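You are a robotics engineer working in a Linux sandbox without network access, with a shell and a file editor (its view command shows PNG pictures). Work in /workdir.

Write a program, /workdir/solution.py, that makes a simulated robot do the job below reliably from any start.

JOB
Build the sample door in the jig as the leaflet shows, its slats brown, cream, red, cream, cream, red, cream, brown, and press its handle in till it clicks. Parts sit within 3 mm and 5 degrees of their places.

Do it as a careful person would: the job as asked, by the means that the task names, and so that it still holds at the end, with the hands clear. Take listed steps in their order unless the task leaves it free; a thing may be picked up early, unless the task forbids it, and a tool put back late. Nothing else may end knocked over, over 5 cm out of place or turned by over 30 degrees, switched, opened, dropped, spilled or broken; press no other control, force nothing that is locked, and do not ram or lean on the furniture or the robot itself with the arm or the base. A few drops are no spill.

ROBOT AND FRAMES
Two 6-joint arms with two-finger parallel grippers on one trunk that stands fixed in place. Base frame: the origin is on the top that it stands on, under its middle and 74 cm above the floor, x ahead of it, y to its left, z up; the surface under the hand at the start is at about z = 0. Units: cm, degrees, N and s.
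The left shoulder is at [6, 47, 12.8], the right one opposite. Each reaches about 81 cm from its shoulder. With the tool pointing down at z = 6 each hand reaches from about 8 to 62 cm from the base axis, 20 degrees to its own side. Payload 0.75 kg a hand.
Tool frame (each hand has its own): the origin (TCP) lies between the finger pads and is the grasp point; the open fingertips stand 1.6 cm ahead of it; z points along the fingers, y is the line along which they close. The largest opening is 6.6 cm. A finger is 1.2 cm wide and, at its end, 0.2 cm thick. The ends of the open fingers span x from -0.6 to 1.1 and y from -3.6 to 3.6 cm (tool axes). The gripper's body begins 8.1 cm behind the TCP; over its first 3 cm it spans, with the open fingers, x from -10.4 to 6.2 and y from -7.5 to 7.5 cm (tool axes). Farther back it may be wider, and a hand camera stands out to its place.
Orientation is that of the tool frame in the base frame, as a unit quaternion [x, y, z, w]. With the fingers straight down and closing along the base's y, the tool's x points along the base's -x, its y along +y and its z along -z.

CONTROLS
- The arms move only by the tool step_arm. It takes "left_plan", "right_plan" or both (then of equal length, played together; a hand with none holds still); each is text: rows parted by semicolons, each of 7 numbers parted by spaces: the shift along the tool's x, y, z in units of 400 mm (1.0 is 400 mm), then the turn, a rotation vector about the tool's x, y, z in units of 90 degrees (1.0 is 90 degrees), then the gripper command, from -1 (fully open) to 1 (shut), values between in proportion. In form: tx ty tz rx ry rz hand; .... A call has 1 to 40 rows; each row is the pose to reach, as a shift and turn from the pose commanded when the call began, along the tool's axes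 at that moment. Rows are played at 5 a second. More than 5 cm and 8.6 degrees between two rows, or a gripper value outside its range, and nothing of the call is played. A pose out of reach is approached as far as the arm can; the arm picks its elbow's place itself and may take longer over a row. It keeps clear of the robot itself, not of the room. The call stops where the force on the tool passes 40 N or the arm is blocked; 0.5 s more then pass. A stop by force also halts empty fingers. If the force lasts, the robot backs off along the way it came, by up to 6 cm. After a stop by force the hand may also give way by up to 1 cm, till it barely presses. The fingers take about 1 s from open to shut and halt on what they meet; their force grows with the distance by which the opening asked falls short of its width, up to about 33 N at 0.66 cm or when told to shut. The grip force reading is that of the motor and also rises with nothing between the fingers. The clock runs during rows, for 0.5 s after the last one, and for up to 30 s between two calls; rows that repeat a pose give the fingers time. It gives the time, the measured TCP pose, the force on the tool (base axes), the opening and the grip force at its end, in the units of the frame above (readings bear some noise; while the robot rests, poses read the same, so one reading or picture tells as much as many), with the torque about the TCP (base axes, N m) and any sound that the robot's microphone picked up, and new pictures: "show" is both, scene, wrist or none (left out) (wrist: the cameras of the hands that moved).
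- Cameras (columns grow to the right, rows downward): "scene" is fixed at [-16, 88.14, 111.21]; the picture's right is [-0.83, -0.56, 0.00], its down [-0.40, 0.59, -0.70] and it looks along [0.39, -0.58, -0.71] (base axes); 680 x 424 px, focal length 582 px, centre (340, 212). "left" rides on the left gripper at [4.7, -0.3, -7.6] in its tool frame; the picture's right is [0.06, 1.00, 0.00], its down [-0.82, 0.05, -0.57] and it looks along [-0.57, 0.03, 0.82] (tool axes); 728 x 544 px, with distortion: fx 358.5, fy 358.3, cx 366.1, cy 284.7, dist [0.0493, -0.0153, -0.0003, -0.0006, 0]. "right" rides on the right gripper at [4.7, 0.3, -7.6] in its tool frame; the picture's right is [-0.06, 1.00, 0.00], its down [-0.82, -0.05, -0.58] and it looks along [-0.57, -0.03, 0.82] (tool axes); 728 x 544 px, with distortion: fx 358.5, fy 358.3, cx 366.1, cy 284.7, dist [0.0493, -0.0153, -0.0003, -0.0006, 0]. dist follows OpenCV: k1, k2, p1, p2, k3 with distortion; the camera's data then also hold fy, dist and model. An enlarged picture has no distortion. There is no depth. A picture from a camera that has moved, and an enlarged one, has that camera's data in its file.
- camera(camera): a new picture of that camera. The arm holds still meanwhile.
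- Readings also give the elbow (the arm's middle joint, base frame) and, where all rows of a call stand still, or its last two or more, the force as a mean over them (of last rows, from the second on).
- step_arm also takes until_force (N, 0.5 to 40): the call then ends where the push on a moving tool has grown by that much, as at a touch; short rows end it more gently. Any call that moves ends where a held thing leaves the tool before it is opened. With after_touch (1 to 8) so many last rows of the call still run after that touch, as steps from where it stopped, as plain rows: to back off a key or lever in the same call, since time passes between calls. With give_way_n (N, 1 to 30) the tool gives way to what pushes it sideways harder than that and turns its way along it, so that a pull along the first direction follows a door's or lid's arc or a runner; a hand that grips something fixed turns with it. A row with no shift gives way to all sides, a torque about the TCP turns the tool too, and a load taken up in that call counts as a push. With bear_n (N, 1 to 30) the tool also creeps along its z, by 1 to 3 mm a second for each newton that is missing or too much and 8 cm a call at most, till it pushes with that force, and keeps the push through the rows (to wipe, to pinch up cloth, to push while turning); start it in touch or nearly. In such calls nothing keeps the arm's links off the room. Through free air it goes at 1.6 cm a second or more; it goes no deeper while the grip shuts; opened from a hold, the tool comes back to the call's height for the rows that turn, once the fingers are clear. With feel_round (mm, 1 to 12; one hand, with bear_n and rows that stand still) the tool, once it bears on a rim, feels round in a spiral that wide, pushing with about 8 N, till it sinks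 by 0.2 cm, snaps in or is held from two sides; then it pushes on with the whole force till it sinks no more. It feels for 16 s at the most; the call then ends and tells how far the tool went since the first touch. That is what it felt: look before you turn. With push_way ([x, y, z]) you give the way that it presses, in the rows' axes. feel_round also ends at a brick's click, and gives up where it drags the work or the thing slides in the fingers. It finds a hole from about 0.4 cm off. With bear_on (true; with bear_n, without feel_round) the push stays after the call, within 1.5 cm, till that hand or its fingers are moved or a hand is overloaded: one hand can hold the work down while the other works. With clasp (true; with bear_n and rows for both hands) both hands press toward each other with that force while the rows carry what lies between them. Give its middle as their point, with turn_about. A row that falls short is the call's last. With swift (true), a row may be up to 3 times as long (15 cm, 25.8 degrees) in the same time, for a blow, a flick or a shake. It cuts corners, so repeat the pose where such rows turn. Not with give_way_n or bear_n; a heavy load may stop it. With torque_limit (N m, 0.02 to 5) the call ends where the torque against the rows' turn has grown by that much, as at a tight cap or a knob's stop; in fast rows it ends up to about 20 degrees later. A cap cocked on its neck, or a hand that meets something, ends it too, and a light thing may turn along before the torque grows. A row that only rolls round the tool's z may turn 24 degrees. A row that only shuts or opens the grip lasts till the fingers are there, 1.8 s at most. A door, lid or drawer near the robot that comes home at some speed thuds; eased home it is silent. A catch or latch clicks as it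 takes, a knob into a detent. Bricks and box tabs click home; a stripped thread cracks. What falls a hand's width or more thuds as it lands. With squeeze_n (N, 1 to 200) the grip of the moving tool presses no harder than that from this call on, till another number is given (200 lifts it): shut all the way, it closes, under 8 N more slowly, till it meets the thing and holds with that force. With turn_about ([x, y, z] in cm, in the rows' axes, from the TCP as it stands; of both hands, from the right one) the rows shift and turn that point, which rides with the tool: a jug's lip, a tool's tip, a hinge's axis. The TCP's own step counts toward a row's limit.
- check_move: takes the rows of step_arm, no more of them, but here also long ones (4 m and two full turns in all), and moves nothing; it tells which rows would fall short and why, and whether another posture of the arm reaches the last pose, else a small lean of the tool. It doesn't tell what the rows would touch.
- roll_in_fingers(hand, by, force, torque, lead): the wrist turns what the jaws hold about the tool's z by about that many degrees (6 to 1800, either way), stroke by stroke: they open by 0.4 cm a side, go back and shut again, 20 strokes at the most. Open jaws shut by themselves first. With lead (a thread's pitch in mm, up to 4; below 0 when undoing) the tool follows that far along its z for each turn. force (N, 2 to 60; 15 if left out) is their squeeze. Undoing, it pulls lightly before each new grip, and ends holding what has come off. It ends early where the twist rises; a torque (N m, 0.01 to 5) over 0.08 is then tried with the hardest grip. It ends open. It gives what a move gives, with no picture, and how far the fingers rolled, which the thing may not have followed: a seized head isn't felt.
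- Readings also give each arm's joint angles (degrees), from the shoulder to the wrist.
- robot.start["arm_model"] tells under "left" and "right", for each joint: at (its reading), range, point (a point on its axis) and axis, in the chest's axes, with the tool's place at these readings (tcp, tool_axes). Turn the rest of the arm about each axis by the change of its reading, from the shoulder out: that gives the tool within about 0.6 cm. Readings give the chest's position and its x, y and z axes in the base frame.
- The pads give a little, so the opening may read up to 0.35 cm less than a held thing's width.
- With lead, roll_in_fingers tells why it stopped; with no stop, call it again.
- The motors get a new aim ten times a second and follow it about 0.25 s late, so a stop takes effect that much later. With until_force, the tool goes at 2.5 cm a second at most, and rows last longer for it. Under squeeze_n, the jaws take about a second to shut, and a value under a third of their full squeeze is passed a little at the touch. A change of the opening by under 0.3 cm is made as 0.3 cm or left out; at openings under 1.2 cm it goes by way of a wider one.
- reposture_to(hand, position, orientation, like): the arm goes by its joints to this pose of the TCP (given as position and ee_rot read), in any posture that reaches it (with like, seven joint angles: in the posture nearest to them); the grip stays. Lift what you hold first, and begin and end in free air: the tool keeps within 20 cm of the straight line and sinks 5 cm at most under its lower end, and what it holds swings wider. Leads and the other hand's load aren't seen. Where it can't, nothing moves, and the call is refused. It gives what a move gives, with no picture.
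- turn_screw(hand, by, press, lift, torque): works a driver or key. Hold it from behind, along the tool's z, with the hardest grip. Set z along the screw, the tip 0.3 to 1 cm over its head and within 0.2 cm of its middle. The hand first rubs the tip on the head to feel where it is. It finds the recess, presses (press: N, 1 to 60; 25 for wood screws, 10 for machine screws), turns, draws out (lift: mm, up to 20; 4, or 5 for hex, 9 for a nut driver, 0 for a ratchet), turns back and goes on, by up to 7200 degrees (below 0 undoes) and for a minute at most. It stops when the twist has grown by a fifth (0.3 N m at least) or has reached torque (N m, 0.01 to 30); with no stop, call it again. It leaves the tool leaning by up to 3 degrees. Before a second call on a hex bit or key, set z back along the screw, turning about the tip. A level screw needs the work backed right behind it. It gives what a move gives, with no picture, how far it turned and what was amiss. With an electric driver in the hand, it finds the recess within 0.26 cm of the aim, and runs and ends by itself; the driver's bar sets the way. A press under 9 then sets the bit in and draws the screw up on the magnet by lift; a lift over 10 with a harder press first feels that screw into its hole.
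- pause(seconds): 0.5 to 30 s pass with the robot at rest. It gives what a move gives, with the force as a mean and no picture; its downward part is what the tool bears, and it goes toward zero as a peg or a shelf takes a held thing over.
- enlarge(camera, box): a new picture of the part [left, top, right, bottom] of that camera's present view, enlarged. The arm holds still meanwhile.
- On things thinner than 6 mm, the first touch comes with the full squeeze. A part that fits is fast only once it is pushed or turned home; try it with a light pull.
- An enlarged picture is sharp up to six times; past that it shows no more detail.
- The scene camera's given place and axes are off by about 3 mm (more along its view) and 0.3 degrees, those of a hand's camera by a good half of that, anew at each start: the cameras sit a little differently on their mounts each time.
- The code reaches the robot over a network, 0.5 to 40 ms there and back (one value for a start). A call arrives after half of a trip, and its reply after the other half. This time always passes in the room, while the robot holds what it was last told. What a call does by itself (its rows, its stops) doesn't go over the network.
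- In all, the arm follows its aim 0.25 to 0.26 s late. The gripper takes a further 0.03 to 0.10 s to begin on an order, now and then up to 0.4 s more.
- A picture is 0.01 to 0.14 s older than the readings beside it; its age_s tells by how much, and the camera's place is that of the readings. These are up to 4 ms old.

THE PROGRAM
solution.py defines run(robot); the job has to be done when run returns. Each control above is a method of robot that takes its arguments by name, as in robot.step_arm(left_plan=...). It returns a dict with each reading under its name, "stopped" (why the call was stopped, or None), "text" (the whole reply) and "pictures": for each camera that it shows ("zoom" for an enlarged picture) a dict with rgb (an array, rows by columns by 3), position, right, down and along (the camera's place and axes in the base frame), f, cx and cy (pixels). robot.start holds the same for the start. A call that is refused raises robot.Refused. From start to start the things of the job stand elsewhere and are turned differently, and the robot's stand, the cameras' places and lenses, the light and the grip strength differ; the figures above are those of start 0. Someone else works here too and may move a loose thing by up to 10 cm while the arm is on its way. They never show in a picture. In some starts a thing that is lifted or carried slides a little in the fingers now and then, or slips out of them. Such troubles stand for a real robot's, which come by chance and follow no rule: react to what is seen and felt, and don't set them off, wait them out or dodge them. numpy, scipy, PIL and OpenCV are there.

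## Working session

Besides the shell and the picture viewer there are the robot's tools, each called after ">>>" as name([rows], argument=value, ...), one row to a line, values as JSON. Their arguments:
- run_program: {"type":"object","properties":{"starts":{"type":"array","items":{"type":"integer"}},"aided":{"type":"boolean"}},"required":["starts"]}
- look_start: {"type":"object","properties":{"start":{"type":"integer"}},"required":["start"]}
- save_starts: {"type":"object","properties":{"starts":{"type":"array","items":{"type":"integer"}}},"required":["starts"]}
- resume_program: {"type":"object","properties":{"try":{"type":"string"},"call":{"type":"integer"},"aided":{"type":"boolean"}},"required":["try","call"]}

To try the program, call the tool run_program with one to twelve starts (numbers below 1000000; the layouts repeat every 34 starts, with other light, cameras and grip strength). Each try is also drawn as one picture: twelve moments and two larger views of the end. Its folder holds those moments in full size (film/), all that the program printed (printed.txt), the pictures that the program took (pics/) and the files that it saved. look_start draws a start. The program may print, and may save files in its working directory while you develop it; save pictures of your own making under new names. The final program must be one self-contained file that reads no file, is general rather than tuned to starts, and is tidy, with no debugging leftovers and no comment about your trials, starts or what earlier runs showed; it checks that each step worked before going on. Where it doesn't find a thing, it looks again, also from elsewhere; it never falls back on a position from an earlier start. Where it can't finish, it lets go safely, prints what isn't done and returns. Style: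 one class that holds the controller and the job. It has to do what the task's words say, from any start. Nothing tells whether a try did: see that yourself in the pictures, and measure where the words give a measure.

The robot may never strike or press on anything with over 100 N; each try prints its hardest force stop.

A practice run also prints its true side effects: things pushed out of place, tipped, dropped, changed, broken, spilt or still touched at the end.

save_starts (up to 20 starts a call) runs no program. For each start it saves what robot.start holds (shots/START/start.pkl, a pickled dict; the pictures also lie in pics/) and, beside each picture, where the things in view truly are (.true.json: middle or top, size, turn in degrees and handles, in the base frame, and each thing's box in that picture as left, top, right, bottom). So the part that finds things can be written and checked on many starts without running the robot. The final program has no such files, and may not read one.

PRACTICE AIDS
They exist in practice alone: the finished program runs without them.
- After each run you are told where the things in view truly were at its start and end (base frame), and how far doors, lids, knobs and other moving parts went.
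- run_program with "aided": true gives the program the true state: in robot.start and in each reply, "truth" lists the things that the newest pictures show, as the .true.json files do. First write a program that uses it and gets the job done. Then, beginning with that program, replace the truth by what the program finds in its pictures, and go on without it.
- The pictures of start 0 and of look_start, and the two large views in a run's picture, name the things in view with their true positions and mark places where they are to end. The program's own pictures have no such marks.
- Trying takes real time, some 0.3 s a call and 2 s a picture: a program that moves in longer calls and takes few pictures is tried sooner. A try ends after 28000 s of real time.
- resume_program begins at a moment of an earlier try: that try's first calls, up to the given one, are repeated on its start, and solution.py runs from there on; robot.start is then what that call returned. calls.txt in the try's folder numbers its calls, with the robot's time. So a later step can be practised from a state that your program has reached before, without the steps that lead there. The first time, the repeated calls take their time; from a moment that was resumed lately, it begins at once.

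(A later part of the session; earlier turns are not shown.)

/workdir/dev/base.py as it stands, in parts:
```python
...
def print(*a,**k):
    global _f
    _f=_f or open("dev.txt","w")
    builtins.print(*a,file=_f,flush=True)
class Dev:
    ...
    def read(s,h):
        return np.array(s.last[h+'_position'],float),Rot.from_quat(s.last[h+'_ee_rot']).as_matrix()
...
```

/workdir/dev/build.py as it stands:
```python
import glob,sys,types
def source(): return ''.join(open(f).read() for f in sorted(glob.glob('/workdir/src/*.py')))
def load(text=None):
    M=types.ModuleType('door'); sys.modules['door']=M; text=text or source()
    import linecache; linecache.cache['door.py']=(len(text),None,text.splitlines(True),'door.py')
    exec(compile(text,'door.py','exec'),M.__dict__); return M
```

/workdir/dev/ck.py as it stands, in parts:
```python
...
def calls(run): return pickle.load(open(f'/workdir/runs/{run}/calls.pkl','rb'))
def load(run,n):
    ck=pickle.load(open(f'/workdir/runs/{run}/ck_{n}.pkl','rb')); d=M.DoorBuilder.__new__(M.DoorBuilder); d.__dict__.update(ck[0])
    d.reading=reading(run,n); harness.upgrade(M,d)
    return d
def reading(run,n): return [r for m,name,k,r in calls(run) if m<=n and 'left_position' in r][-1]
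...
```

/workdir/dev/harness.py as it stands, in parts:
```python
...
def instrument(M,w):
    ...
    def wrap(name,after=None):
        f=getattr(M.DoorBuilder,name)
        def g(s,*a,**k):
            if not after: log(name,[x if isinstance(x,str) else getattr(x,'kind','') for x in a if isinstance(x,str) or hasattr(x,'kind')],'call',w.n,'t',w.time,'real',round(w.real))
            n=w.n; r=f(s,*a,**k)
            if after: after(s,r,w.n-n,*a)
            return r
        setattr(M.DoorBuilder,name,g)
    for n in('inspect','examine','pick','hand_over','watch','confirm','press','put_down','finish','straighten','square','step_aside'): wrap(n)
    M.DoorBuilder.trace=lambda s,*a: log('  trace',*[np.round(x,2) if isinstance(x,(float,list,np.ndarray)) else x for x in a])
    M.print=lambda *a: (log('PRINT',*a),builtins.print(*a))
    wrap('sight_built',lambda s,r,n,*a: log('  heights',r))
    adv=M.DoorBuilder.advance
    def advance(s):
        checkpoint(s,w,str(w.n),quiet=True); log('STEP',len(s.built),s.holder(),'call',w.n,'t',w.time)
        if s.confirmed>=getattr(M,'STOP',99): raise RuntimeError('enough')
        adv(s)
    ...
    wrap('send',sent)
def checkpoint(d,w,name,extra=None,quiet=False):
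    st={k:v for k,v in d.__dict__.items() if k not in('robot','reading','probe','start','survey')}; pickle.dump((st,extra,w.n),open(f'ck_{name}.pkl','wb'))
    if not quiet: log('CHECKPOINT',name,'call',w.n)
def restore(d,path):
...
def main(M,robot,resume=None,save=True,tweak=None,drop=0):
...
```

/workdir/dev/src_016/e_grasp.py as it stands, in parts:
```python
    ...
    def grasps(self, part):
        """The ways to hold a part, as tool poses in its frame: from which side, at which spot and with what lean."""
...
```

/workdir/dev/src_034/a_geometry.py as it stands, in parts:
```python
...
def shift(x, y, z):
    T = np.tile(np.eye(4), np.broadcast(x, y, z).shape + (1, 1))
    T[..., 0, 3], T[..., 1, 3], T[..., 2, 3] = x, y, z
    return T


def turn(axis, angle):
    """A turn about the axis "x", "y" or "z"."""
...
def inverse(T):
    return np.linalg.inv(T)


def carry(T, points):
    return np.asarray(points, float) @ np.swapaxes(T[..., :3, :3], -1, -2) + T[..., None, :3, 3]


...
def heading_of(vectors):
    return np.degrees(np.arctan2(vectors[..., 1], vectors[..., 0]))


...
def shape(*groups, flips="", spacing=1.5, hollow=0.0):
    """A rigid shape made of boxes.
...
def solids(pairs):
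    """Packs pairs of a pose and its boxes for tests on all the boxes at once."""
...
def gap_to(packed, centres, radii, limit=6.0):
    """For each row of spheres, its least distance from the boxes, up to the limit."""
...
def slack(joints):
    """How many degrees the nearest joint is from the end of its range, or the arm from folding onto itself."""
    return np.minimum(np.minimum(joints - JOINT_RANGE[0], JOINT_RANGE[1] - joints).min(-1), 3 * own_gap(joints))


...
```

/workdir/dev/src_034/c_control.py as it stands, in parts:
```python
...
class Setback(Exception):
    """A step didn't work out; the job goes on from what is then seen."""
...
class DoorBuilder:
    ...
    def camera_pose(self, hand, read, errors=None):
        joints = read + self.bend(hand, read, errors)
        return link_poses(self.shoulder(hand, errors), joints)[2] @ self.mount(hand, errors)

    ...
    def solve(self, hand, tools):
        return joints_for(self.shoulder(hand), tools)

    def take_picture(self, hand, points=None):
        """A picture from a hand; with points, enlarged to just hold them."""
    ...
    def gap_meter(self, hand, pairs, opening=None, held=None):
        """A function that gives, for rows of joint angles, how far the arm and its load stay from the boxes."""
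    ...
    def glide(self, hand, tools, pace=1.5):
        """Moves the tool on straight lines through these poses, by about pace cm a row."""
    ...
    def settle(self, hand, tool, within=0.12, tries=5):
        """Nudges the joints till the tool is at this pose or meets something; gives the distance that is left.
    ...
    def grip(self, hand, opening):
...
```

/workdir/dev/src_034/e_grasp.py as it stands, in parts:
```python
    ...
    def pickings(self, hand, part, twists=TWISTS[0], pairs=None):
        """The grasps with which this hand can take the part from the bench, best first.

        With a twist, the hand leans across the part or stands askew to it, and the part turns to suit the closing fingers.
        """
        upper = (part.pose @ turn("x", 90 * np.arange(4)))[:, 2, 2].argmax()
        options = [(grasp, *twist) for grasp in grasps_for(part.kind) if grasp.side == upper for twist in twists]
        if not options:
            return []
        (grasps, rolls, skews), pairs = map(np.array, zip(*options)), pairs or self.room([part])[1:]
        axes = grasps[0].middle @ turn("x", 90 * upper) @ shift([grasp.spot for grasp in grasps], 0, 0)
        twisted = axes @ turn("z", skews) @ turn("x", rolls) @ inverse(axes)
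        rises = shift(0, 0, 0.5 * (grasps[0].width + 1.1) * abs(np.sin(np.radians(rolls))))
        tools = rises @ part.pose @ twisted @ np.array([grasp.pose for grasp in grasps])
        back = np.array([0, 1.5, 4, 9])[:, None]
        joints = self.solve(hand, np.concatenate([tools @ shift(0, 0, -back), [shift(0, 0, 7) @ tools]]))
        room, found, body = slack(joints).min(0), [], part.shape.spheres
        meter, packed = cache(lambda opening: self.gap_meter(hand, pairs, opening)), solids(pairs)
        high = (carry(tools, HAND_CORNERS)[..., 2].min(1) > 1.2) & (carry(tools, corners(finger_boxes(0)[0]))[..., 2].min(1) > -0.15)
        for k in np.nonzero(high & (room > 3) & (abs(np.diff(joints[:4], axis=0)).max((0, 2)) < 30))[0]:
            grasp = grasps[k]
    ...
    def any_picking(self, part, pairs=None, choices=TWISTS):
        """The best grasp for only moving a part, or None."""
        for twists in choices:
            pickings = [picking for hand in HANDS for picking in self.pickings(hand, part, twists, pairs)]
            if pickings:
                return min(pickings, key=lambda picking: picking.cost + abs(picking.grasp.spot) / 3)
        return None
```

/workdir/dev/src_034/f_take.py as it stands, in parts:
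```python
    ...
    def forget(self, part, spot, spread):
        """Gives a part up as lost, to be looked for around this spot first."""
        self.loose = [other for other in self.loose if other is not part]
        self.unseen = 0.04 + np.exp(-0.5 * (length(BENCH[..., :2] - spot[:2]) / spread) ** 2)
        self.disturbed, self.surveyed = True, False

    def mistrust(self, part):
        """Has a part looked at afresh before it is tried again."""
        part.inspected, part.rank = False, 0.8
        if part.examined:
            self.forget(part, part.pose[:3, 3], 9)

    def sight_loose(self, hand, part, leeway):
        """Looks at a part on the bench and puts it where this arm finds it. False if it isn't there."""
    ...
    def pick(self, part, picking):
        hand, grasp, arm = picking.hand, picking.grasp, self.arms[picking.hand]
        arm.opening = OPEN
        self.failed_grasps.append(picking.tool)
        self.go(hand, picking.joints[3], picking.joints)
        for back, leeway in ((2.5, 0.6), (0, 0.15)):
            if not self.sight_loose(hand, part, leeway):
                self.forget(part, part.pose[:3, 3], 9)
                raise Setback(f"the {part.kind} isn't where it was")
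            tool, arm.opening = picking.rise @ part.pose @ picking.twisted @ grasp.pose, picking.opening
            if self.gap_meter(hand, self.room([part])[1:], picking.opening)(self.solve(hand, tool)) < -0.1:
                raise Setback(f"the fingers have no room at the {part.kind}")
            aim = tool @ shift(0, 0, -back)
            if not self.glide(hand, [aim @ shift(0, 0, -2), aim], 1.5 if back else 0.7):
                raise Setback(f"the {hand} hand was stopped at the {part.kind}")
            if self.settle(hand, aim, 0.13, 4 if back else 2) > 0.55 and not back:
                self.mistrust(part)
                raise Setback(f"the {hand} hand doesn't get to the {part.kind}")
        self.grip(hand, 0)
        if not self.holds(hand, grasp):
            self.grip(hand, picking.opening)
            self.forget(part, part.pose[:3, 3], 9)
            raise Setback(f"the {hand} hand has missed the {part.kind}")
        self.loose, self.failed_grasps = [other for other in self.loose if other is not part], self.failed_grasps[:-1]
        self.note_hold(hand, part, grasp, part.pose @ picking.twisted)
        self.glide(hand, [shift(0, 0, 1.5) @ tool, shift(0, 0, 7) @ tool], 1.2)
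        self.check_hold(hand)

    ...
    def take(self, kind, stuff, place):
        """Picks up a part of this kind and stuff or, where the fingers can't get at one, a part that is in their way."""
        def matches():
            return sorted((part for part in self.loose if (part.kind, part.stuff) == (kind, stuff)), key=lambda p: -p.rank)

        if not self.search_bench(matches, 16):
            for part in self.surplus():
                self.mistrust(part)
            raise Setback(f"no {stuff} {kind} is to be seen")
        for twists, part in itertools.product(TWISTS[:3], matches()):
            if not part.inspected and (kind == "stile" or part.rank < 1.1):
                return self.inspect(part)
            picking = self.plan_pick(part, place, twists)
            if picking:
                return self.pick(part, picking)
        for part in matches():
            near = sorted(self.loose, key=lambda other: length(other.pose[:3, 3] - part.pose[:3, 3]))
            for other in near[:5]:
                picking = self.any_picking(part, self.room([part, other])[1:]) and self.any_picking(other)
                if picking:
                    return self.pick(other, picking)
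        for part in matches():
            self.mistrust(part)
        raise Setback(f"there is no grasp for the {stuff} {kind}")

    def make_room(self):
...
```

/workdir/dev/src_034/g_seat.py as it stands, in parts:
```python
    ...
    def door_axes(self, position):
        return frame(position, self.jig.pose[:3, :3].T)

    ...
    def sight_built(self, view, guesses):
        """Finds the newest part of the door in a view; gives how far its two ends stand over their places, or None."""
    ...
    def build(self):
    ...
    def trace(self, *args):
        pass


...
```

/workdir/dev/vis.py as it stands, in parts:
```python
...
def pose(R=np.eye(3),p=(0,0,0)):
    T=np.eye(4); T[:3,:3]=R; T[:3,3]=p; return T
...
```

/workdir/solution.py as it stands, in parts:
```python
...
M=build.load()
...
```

View /tmp/m1.png

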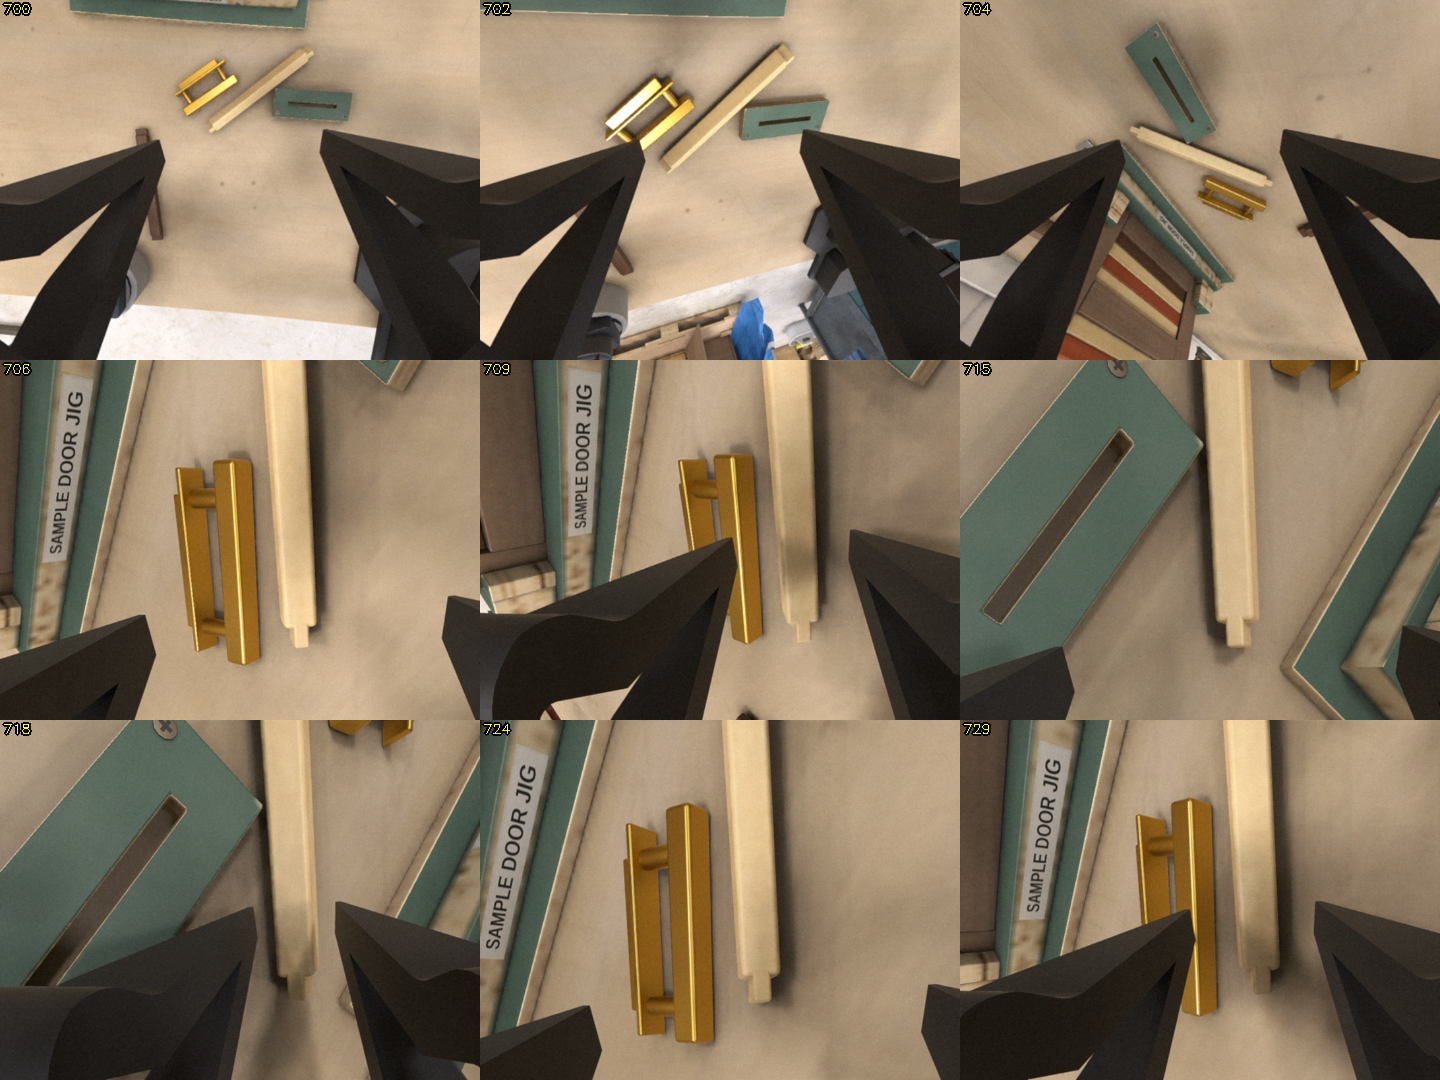

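```bash
cd /workdir; rm -f runs/02[0-8]*/ck_* runs/029_start6[469]/ck_* runs/035_start8[45789]/ck_* runs/035_start90/ck_*; python - <<'EOF'
def sub(f,a,b,n=1):
    s=open(f).read(); assert s.count(a)>=1,(f,a); s=s.replace(a,b) if n==0 else s.replace(a,b,n); open(f,'w').write(s)
sub('src/e_grasp.py','''        upper = (part.pose @ turn("x", 90 * np.arange(4)))[:, 2, 2].argmax()
''','''        roll = np.degrees(np.arctan2(-part.pose[2, 1], part.pose[2, 2]))
        upper = round(roll / 90) % 4
''')
sub('src/e_grasp.py','''        axes = grasps[0].middle @ turn("x", 90 * upper) @ shift([grasp.spot for grasp in grasps], 0, 0)
        twisted = axes @ turn("z", skews) @ turn("x", rolls) @ inverse(axes)
''','''        axes = grasps[0].middle @ shift([grasp.spot for grasp in grasps], 0, 0)
        twisted = axes @ turn("x", roll) @ turn("z", skews) @ turn("x", rolls - 90 * upper) @ inverse(axes)
''')
sub('src/f_take.py','''                raise Setback(f"the {hand} hand was stopped at the {part.kind}")
            if self.settle(hand, aim, 0.13, 4 if back else 2) > 0.55 and not back:
                self.mistrust(part)
''','''                raise Setback(f"the {hand} hand was stopped at the {part.kind}")
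            if self.settle(hand, aim, 0.13, 4 if back else 2) > 0.55 and not back:
                self.mistrust(part)
''')
sub('src/f_take.py','''            if not self.glide(hand, [aim @ shift(0, 0, -2), aim], 1.5 if back else 0.7):
                raise Setback(f"the {hand} hand was stopped at the {part.kind}")
            if self.settle(hand, aim, 0.13, 4 if back else 2) > 0.55 and not back:
''','''            went = self.glide(hand, [aim @ shift(0, 0, -2), aim], 1.5 if back else 0.7)
            if not went or (self.settle(hand, aim, 0.13, 4 if back else 2) > 0.55 and not back):
''')
sub('src/f_take.py','''                    return self.pick(other, picking)
        for part in matches():
''','''                    return self.pick(other, picking)
        if any(map(self.drag, matches())):
            return None
        for part in matches():
''')
sub('dev/harness.py',"'inspect','examine','pick'","'inspect','examine','drag','pick'")
sub('dev/harness.py',"def checkpoint(d,w,name,extra=None,quiet=False):\n","def checkpoint(d,w,name,extra=None,quiet=False):\n    for a in d.arms.values(): a.lens.rgb=a.lens.tone=None\n")
EOF
python dev/edit.py <<'EOF'
@@ any_picking
    def touching(self, part, point, offsets):
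        """How shut fingertips best get to a point of a part and through these offsets, the last of which is only an aim.

        This gives the hand, the tool's pose at the point and the joints on the way, or None.
        """
        across, along, twist = np.array(list(itertools.product(range(-80, 81, 10), range(-60, 61, 10), range(0, 360, 90)))).T
        tools = (self.door_axes(point) @ turn("x", across) @ turn("y", along) @ turn("x", 180) @ turn("z", twist)
                 @ shift(-0.6, 0, -1.6))
        options = []
        for hand in HANDS:
            joints = self.solve(hand, shift(*np.transpose(offsets))[:, None] @ tools)
            room = slack(joints).min(0)
            cost = abs(across) / 12 + abs(along) / 25 + 40 / np.maximum(room, 1) + (twist % 180 == 0)
            chosen = np.nonzero((room > 5) & (abs(np.diff(joints, axis=0)).max((0, 2)) < 20))[0]
            gaps = self.gap_meter(hand, self.room([part]), 0)
            options += itertools.islice(((cost[k], hand, tools[k], joints[:-1, k]) for k in chosen[np.argsort(cost[chosen])]
                                         if gaps(joints[:-1, k]).min() > 0.4), 1)
        return min(options)[1:] if options else None
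@@ pick
    def drag(self, part):
        """Draws a part to where it can be grasped, with shut fingertips pressed on it; False if there is no such way."""
        top = part.pose[:3, 3] + (0, 0, abs(part.pose[2, 1:3]) @ part.shape.half[1:])
        pairs, body, up = self.room([part])[1:], part.shape.spheres, np.array([0, 0, 1.0])
        for far, heading in itertools.product((6, 10), self.random.permutation(np.arange(0, 360, 20))):
            way = np.outer(np.linspace(0, far, 6), turn("z", heading)[:3, 0])
            poses = shift(*way.T) @ part.pose
            gaps = gap_to(solids(pairs), carry(poses, body[:, :3]), body[:, 3])
            sooner = Record(kind=part.kind, shape=part.shape, pose=poses[-2])
            if gaps[1:].min() > min(gaps[0] - 0.05, 0.3) and self.any_picking(sooner, pairs, TWISTS[:1]):
                touch = self.touching(part, top, [3.5 * up, *way, way[-1] + 3.5 * up])
                if touch:
                    break
        else:
            return False
        hand, tool, joints = touch
        self.arms[hand].opening = OPEN
        self.go(hand, joints[0], joints)
        if self.sight_loose(hand, part, 0.6):
            tool = shift(*(part.pose - poses[0])[:3, 3]) @ tool
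            self.poise(hand, tool)
            self.glide(hand, shift(*(way - 0.6 * up).T) @ tool, 0.5)
            self.glide(hand, [shift(*3.5 * up) @ self.tool(hand)], 0.8)
        self.forget(part, poses[-1, :3, 3], 7)
        return True

    def poise(self, hand, tool):
        """Shuts the fingers and brings them to rest just over this pose."""
        self.grip(hand, 0)
        self.glide(hand, [shift(0, 0, 0.8) @ tool], 0.8)
        self.settle(hand, shift(0, 0, 0.8) @ tool)

    def press(self, part, point, travel):
        """Presses down on a point of a built part with shut fingers, till it clicks or stands firm."""
        touch = self.touching(part, point, np.outer([3.5, 1, -travel, -travel - 2.5], (0, 0, 1)))
        if touch is None:
            raise Setback(f"no hand gets at the {part.kind} to press it")
        (hand, tool, joints), force = touch, 33 if part.kind == "handle" else 18
        self.arms[hand].opening = OPEN
        self.go(hand, joints[0], joints)
        view, on_part = self.take_picture(hand), inverse(part.pose) @ tool
        if self.sight_built(view, [part.pose]) is not None:
            tool = self.camera_pose(hand, view.read) @ inverse(view.pose) @ part.pose @ on_part
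        self.poise(hand, tool)
        resting, self.clicked = self.reading[hand + "_force"][2], False
        for down in np.arange(0, travel + 7, 0.5):
            went = self.glide(hand, [shift(0, 0, -down) @ tool], 0.25)
            push, sunk = abs(self.reading[hand + "_force"][2] - resting), tool[2, 3] - self.tool(hand)[2, 3]
            self.trace("press", down, push, sunk, self.clicked)
            if self.clicked or not went or push > force or sunk > travel + 1.2:
                break
        self.glide(hand, [shift(0, 0, 3.5) @ tool], 0.8)
EOF
dev/lg.sh 035_start83 | cut -c1-200 | grep "STEP 10" | head -8
cd dev; python - <<'EOF'
from ck import *
import time
# roll convention check
for a in (0,30,60,100,170,-100,-35):
    P=M.turn('z',40)@M.turn('y',10)@M.turn('x',a); roll=np.degrees(np.arctan2(-P[2,1],P[2,2])); print(a,round(roll/90)%4,(P@M.turn('x',90*np.arange(4)))[:,2,2].argmax(),(P@M.turn('x',roll))[2,:3])
EOF
```

```text
STEP 10 None call 611 t 985.1 | confirm [] call 611;   heights [-0.22 -0.25];
STEP 10 None call 612 t 985.1 | inspect ['slat'] call 612;
STEP 10 None call 614 t 989.9 | pick ['slat'] call 614;
STEP 10 left call 625 t 1003.9 | hand_over ['left'] call 626; step_aside ['right'] call 626;   DROP slat call 628 [54. 12. 36.] [-0.1  0.4 -0.9] jig [36. -5.];   note ['heard: thud']; PRINT Part 11: t
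STEP 10 None call 632 t 1018.8 | examine [] call 634;   trace locate slat 1.27 0 149.0 0.85 0.89 [0.87 0.97 0.97] [63.17 -0.67  0.6 ] [-0.    1.    0.04];   trace locate slat 1.25 0 149.0 0.85 0.9 [0.
STEP 10 None call 638 t 1028.7 | examine [] call 640;   trace locate slat 1.33 0 156.0 0.99 0.91 [0.97 0.97 0.97] [63.17 -0.64  0.68] [0.02 1.   0.02];   trace locate slat 1.33 0 156.0 0.97 0.91 [0.97
STEP 10 None call 644 t 1041.3 | examine [] call 646;   trace locate slat 1.32 0 152.0 0.99 0.92 [0.97 0.97 0.97] [63.18 -0.64  0.69] [0.01 1.   0.03];   trace locate slat 1.31 0 152.0 0.99 0.93 [0.97
STEP 10 None call 650 t 1052.4 | examine [] call 652;   trace locate slat 1.26 0 154.0 0.88 0.88 [0.97 0.97 0.97] [63.18 -0.68  0.58] [0.01 1.   0.03];   trace locate slat 1.22 0 154.0 0.87 0.87 [0.97
0 0 0 [-0.17  0.    0.98]
30 0 0 [-0.17 -0.    0.98]
60 3 3 [-0.17  0.    0.98]
100 3 3 [-0.17  0.    0.98]
170 2 2 [-0.17 -0.    0.98]
-100 1 1 [-0.17 -0.    0.98]
-35 0 0 [-0.17  0.    0.98]
```

```bash
cd /workdir; cat > solution.py <<'EOF'
import sys,os; sys.path.insert(0,'/workdir/dev')
from harness import *
M=build.load(); M.STOP=11
def run(robot): main(M,robot,resume={'83':('035_start83',632),'86':('035_start86',696)}[os.getcwd()[-2:]])
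EOF
```

```text
(no output)
```

>>> resume_program(try="035_start83", call=632)

```text
start 83: the program ran to its end; ended at 1997 s after 483 calls; force stops 0; side effects: sd stile1 was dropped, not set down; sd rail5 was dropped, not set down; sd stile0 was dropped, not set down; picture: runs/036_start83/film.png
truly, at the start (base frame, cm): grooved oak stile middle [42.4, -33.9, 1.0], turned -85.0 degrees; grooved oak stile middle [34.7, -45.9, 1.0], turned -65.0 degrees; plain oak rail middle [21.2, -4.0, 1.5], turned 89.0 degrees; walnut slat middle [40.3, 35.9, 0.8], turned 90.0 degrees; maple slat middle [10.2, 11.9, 0.8], turned -102.0 degrees; cherry slat middle [28.5, 11.0, 0.8], turned 16.0 degrees; maple slat middle [44.0, 16.0, 0.8], turned 115.0 degrees; plain oak rail middle [13.4, -26.9, 1.5], turned 78.0 degrees; maple slat middle [50.1, 26.0, 0.8], turned -90.0 degrees; cherry slat middle [19.5, 29.1, 0.8], turned -79.0 degrees; maple slat middle [30.3, 24.7, 0.8], turned -105.0 degrees; walnut slat middle [35.9, 24.8, 0.8], turned -92.0 degrees; slotted oak rail middle [33.3, -25.9, 1.5], turned 5.0 degrees; brass carrying handle middle [51.4, -19.6, 0.7], turned 138.0 degrees; leaflet middle [62.4, 28.0, 13.3], turned -90.0 degrees
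truly, at the end (base frame, cm): grooved oak stile middle [36.0, -14.1, 12.8], turned -90.0 degrees; grooved oak stile middle [36.0, 4.1, 12.8], turned 90.0 degrees; plain oak rail middle [36.0, -5.0, 4.5], turned 90.0 degrees; walnut slat middle [40.3, 35.9, 0.8], turned 90.0 degrees; maple slat middle [36.0, -5.0, 11.6], turned -90.0 degrees; cherry slat middle [36.0, -5.0, 10.0], turned 90.0 degrees; maple slat middle [36.0, -5.1, 16.2], turned 90.0 degrees; plain oak rail middle [36.0, -5.0, 13.9], turned 90.0 degrees; maple slat middle [36.0, -5.0, 19.4], turned -90.0 degrees; cherry slat middle [36.0, -5.0, 17.8], turned -90.0 degrees; maple slat middle [36.0, -5.0, 8.4], turned 90.0 degrees; walnut slat middle [36.0, -5.0, 6.8], turned -90.0 degrees; slotted oak rail middle [33.3, -25.9, 1.5], turned 5.0 degrees; brass carrying handle middle [51.4, -19.6, 0.7], turned 138.0 degrees
```

>>> resume_program(try="035_start86", call=696)

```text
start 86: the program ran to its end; ended at 1226 s after 64 calls; force stops 0; side effects: none; picture: runs/037_start86/film.png
truly, at the start (base frame, cm): grooved oak stile middle [42.3, -40.1, 1.0], turned -78.0 degrees; grooved oak stile middle [50.6, -51.1, 1.0], turned -72.0 degrees; plain oak rail middle [14.2, -18.2, 1.5], turned -180.0 degrees; walnut slat middle [45.0, 23.7, 0.8], turned -81.0 degrees; maple slat middle [27.6, 7.0, 0.8], turned -87.0 degrees; cherry slat middle [49.7, 17.8, 0.8], turned -92.0 degrees; maple slat middle [33.0, 18.7, 0.8], turned 80.0 degrees; plain oak rail middle [11.5, -31.1, 1.5], turned -53.0 degrees; maple slat middle [54.5, 29.6, 0.8], turned -95.0 degrees; cherry slat middle [22.1, 33.2, 0.8], turned -137.0 degrees; maple slat middle [15.7, 9.3, 0.8], turned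 120.0 degrees; walnut slat middle [58.3, -1.4, 0.8], turned 174.0 degrees; slotted oak rail middle [57.9, -14.5, 1.5], turned 104.0 degrees; brass carrying handle middle [28.6, -12.5, 0.7], turned -54.0 degrees; leaflet middle [67.3, 23.5, 13.3], turned -90.0 degrees
truly, at the end (base frame, cm): grooved oak stile middle [41.0, -0.9, 12.8], turned 90.0 degrees; grooved oak stile middle [41.0, -19.1, 12.8], turned -90.0 degrees; plain oak rail middle [41.0, -10.0, 13.9], turned -90.0 degrees; walnut slat middle [41.0, -10.0, 6.8], turned 90.0 degrees; maple slat middle [41.0, -10.0, 8.4], turned 90.0 degrees; cherry slat middle [41.0, -10.0, 17.8], turned -90.0 degrees; maple slat middle [41.0, -10.0, 16.2], turned -90.0 degrees; plain oak rail middle [41.0, -10.0, 4.5], turned 90.0 degrees; maple slat middle [41.0, -10.0, 19.4], turned 90.0 degrees; cherry slat middle [41.0, -10.0, 10.0], turned 90.0 degrees; maple slat middle [41.0, -10.0, 11.6], turned 90.0 degrees; walnut slat middle [14.1, -5.1, 0.7], turned 9.0 degrees; slotted oak rail middle [57.9, -14.5, 1.5], turned 104.0 degrees; brass carrying handle middle [28.5, -12.5, 0.7], turned -54.0 degrees; leaflet middle [67.3, 23.5, 13.3], turned -90.0 degrees
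Part 11: the right hand has missed the slat.
```

```bash
cd /workdir; grep -v "^  fit\|^  settle\|^  grip\|locate" runs/036_start83/dev.txt | cut -c1-60 | grep -v "^STEP" | awk '{printf "%s %s %s; ", $1,$3,$4}' | cut -c1-2500; cd dev; python - <<'EOF'
from ck import *
cks=sorted(int(f.split('_')[-1][:-4]) for f in glob.glob('/workdir/runs/036_start83/ck_*.pkl'))
for c in cks:
    d=pickle.load(open(f'/workdir/runs/036_start83/ck_{c}.pkl','rb'))[0]
    print(c,[(p.pose[:2,3].round(1).tolist(),round(float(M.heading_of(p.pose[:3,0])))) for p in d['loose'] if p.stuff=='cream'],end='; ')
EOF
```

```text
examine call 634; drag call 638; examine call 648; drag call 652; examine call 662; drag call 666; examine call 679; drag call 683; examine call 693; drag call 697; examine call 707; drag call 712; inspect call 721; inspect call 729; examine call 739; drag call 743; examine call 756; drag call 760; examine call 774; drag call 778; examine call 790; drag call 794; examine call 807; drag call 812; examine call 822; drag call 826; examine call 838; drag call 842; examine call 853; drag call 857; examine call 866; drag call 870; examine call 883; drag call 888; examine call 900; drag call 904; examine call 914; drag call 919; examine call 932; drag call 936; examine call 946; drag call 951; examine call 964; drag call 969; examine call 982; drag call 986; examine call 1000; drag call 1004; examine call 1017; drag call 1021; examine call 1032; drag call 1036; examine call 1047; inspect call 1051; drag call 1055; step_aside call 1055; examine call 1066; drag call 1070; step_aside call 1070; examine call 1081; pick call 1086; watch call 1100; trace 0 [; confirm call 1114; heights 0.05] ; Traceback recent call; File line 141,; d.build()  ; ~~~~~~~^^  ; File line 2197,; self.advance()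  ; ~~~~~~~~~~~~^^  ; File line 70,; if raise RuntimeError; ^^^^^^^^^^^^^^^^^^  ; RuntimeError:  ;   ; end 647 ; 
632 []; 646 []; 660 []; 677 []; 691 []; 705 []; 721 []; 754 []; 771 []; 788 []; 805 []; 820 []; 836 []; 851 []; 864 []; 881 []; 898 []; 911 []; 930 []; 944 []; 962 []; 980 []; 998 []; 1015 []; 1030 []; 1045 []; 1055 [([63.9, -0.2], -47)]; 1064 []; 1079 []; 1099 []; 1114 []; 1115 []; 
```

```bash
cd /workdir; grep "locate" runs/036_start83/dev.txt | awk 'NR%6==1' | sed 's/.*\] \[\(.*\)\] \[.*/\1/' | tr '\n' ';' | cut -c1-700; cd dev; python - <<'EOF'
from ck import *
run='036_start83'; C=calls(run); print()
d=load(run,646)
for a,b in((638,646),(652,660),(1070,1079)):
  for n,name,k,r in C:
    if a<n<=b and name=='step_arm':
        h='left' if 'left_plan' in k else 'right'; d.reading=r; T=d.tool(h)
        print(n,h,len(k[h+'_plan'].split(';')),M.carry(T,[(0.6,0,1.6)])[0].round(2),T[:3,2].round(2),T[:3,1].round(2),r[h+'_force'],r['stopped'])
EOF
```

```text
63.13 -0.67  0.65;63.37 -0.51  0.69;63.29 -0.46  0.61;63.32 -0.51  0.59;63.31 -0.52  0.53;63.33 -0.49  0.53;63.45 -0.4   0.58;63.36 -0.54  0.54;63.35 -0.62  0.59;63.35 -0.42  0.44;63.39 -0.49  0.49;63.39 -0.47  0.6 ;63.4  -0.36  0.56;63.46 -0.38  0.53;63.45 -0.33  0.5 ;63.44 -0.42  0.56;63.52 -0.32  0.47;63.55 -0.31  0.56;63.52 -0.28  0.6 ;63.62 -0.23  0.62;63.58 -0.24  0.56;63.61 -0.25  0.58;63.66 -0.16  0.56;63.85  0.01  0.57;63.92  0.04  0.53;64.37  0.18  0.03;63.98  0.17  0.54;56.36 -6.53  0.59;

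639 right 23 [62.84 -1.16  5.95] [ 0.48  0.65 -0.59] [-0.3   0.75  0.59] [-4.7, -2.3, 0.4] None
640 right 2 [63.12 -0.47  5.21] [ 0.49  0.65 -0.58] [-0.42  0.76  0.49] [-4.9, -3.3, 0.9] None
642 right 1 [63.26 -0.45  5.29] [ 0.5   0.65 -0.58] [-0.43  0.76  0.49] [0.0, -0.6, 0.4] None
643 right 4 [63.27 -0.23  2.66] [ 0.49  0.65 -0.58] [-0.43  0.76  0.49] [-1.9, -0.3, 1.8] None
644 right 1 [63.29 -0.54  1.9 ] [ 0.49  0.64 -0.59] [-0.41  0.76  0.5 ] [-1.1, 0.6, 1.6] None
645 right 23 [55.77 -6.99  0.37] [ 0.49  0.64 -0.59] [-0.41  0.77  0.5 ] [5.4, 3.9, 0.2] None
646 right 5 [55.75 -7.18  2.89] [ 0.49  0.64 -0.6 ] [-0.4   0.77  0.49] [-0.1, 0.1, -1.9] None
653 right 14 [63.37 -0.31  5.36] [ 0.49  0.65 -0.58] [-0.42  0.76  0.5 ] [-4.2, -2.7, 0.1] None
655 right 1 [63.49 -0.35  5.35] [ 0.5   0.65 -0.58] [-0.42  0.76  0.49] [-4.4, -4.5, -0.1] None
656 right 4 [63.36 -0.24  2.35] [ 0.49  0.65 -0.58] [-0.42  0.76  0.49] [-1.5, 0.3, 0.8] None
657 right 1 [63.56 -0.42  2.04] [ 0.49  0.65 -0.58] [-0.42  0.76  0.49] [0.1, -0.2, 0.9] None
658 right 1 [63.55 -0.39  2.03] [ 0.49  0.65 -0.58] [-0.42  0.76  0.5 ] [3.2, 1.8, 0.0] None
659 right 24 [55.77 -6.73  0.38] [ 0.49  0.64 -0.59] [-0.41  0.77  0.49] [3.7, 3.1, 0.7] None
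660 right 5 [55.7 -6.9  2.9] [ 0.49  0.63 -0.6 ] [-0.4   0.77  0.49] [-0.6, 0.2, -2.8] None
1071 left 23 [27.6  46.79 26.36] [ 0.01  0.   -1.  ] [-0.  1.  0.] [2.0, 0.3, 2.2] None
1072 right 14 [64.06  0.19  5.25] [ 0.49  0.64 -0.59] [-0.42  0.76  0.49] [-5.6, -3.4, 0.5] None
1074 right 1 [64.25  0.3   5.5 ] [ 0.5   0.65 -0.58] [-0.43  0.76  0.49] [-1.0, -1.2, 1.2] None
1075 right 5 [64.55  0.97  2.31] [ 0.5   0.65 -0.58] [-0.42  0.76  0.49] [-5.0, -3.0, 0.7] None
1076 right 1 [64.37  0.88  1.71] [ 0.49  0.65 -0.58] [-0.42  0.76  0.5 ] [0.4, 0.0, 1.5] None
1077 right 1 [64.51  0.73  1.66] [ 0.49  0.64 -0.59] [-0.41  0.77  0.49] [-4.9, -3.4, 1.4] None
1078 right 24 [57.29 -5.55  1.47] [ 0.5   0.65 -0.57] [-0.42  0.76  0.5 ] [4.3, 3.2, 5.0] None
1079 right 6 [57.14 -5.64  4.09] [ 0.49  0.64 -0.59] [-0.41  0.76  0.5 ] [-0.4, 0.7, -2.6] None
```

```bash
cd /workdir; python dev/edit.py <<'EOF'
@@ pick
    def drag(self, part):
        """Draws a part to where it can be grasped, with shut fingers laid over its far edge; False if there is no such way."""
        pairs, body, up = self.room([part])[1:], part.shape.spheres, np.array([0, 0, 1.0])
        top = part.pose[:3, 3] + up * (abs(part.pose[2, 1:3]) @ part.shape.half[1:])
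        for far, heading in itertools.product((6, 10), self.random.permutation(np.arange(0, 360, 20))):
            ahead = turn("z", heading)[:3, 0]
            way = np.outer(np.linspace(0, far, 6), ahead)
            poses = shift(*way.T) @ part.pose
            gaps = gap_to(solids(pairs), carry(poses, body[:, :3]), body[:, 3])
            sooner = Record(kind=part.kind, shape=part.shape, pose=poses[-2])
            if gaps[1:].min() > min(gaps[0] - 0.05, 0.3) and self.any_picking(sooner, pairs, TWISTS[:1]):
                edge = top - ahead * (0.5 + (part.shape.half / (abs(ahead @ part.pose[:3, :3]) + 1e-6)).min())
                touch = self.touching(part, edge, [3.5 * up, *way, way[-1] + 3.5 * up])
                if touch:
                    break
        else:
            return False
        hand, tool, joints = touch
        self.arms[hand].opening = OPEN
        self.go(hand, joints[0], joints)
        if self.sight_loose(hand, part, 0.6):
            tool = shift(*(part.pose - poses[0])[:3, 3]) @ tool
            self.poise(hand, tool)
            tools = shift(*(way - 0.8 * up).T) @ tool
            if self.glide(hand, tools[:1], 0.4):
                self.glide(hand, tools[1:], 0.5)
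            self.glide(hand, [shift(*3.5 * up) @ self.tool(hand)], 0.8)
        self.forget(part, poses[-1, :3, 3], 7)
        return True
EOF
```

```text
(no output)
```

>>> resume_program(try="035_start83", call=632)

```text
start 83: the program ran to its end; ended at 1110 s after 55 calls; force stops 0; side effects: sd stile1 was dropped, not set down; sd rail5 was dropped, not set down; sd stile0 was dropped, not set down; picture: runs/038_start83/film.png
truly, at the start (base frame, cm): grooved oak stile middle [42.4, -33.9, 1.0], turned -85.0 degrees; grooved oak stile middle [34.7, -45.9, 1.0], turned -65.0 degrees; plain oak rail middle [21.2, -4.0, 1.5], turned 89.0 degrees; walnut slat middle [40.3, 35.9, 0.8], turned 90.0 degrees; maple slat middle [10.2, 11.9, 0.8], turned -102.0 degrees; cherry slat middle [28.5, 11.0, 0.8], turned 16.0 degrees; maple slat middle [44.0, 16.0, 0.8], turned 115.0 degrees; plain oak rail middle [13.4, -26.9, 1.5], turned 78.0 degrees; maple slat middle [50.1, 26.0, 0.8], turned -90.0 degrees; cherry slat middle [19.5, 29.1, 0.8], turned -79.0 degrees; maple slat middle [30.3, 24.7, 0.8], turned -105.0 degrees; walnut slat middle [35.9, 24.8, 0.8], turned -92.0 degrees; slotted oak rail middle [33.3, -25.9, 1.5], turned 5.0 degrees; brass carrying handle middle [51.4, -19.6, 0.7], turned 138.0 degrees; leaflet middle [62.4, 28.0, 13.3], turned -90.0 degrees
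truly, at the end (base frame, cm): grooved oak stile middle [36.0, -14.2, 12.8], turned -90.0 degrees; grooved oak stile middle [36.0, 4.1, 12.8], turned 90.0 degrees; plain oak rail middle [36.0, -5.0, 4.5], turned 90.0 degrees; walnut slat middle [40.3, 35.9, 0.8], turned 90.0 degrees; maple slat middle [36.0, -5.1, 11.6], turned -90.0 degrees; cherry slat middle [36.0, -5.1, 10.0], turned 90.0 degrees; maple slat middle [36.0, -5.2, 16.2], turned 90.0 degrees; plain oak rail middle [36.0, -5.1, 13.9], turned 90.0 degrees; maple slat middle [36.0, -5.0, 19.4], turned -90.0 degrees; cherry slat middle [36.0, -5.2, 17.8], turned -90.0 degrees; maple slat middle [36.0, -5.1, 8.4], turned 90.0 degrees; walnut slat middle [36.0, -5.0, 6.8], turned -90.0 degrees; slotted oak rail middle [33.3, -25.9, 1.5], turned 5.0 degrees; brass carrying handle middle [51.4, -19.6, 0.7], turned 138.0 degrees
```

```bash
cd /workdir; rm -rf dev/src_039; cp -r src dev/src_039; rm -f runs/03[3-8]*/ck_* runs/029*/ck_*.bak; cat > solution.py <<'EOF'
import sys; sys.path.insert(0,'/workdir/dev')
from harness import *
M=build.load()
def run(robot): main(M,robot)
EOF
df -h /workdir | tail -1
```

```text
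/dev/vda        252G   12G   70G  15% /
```

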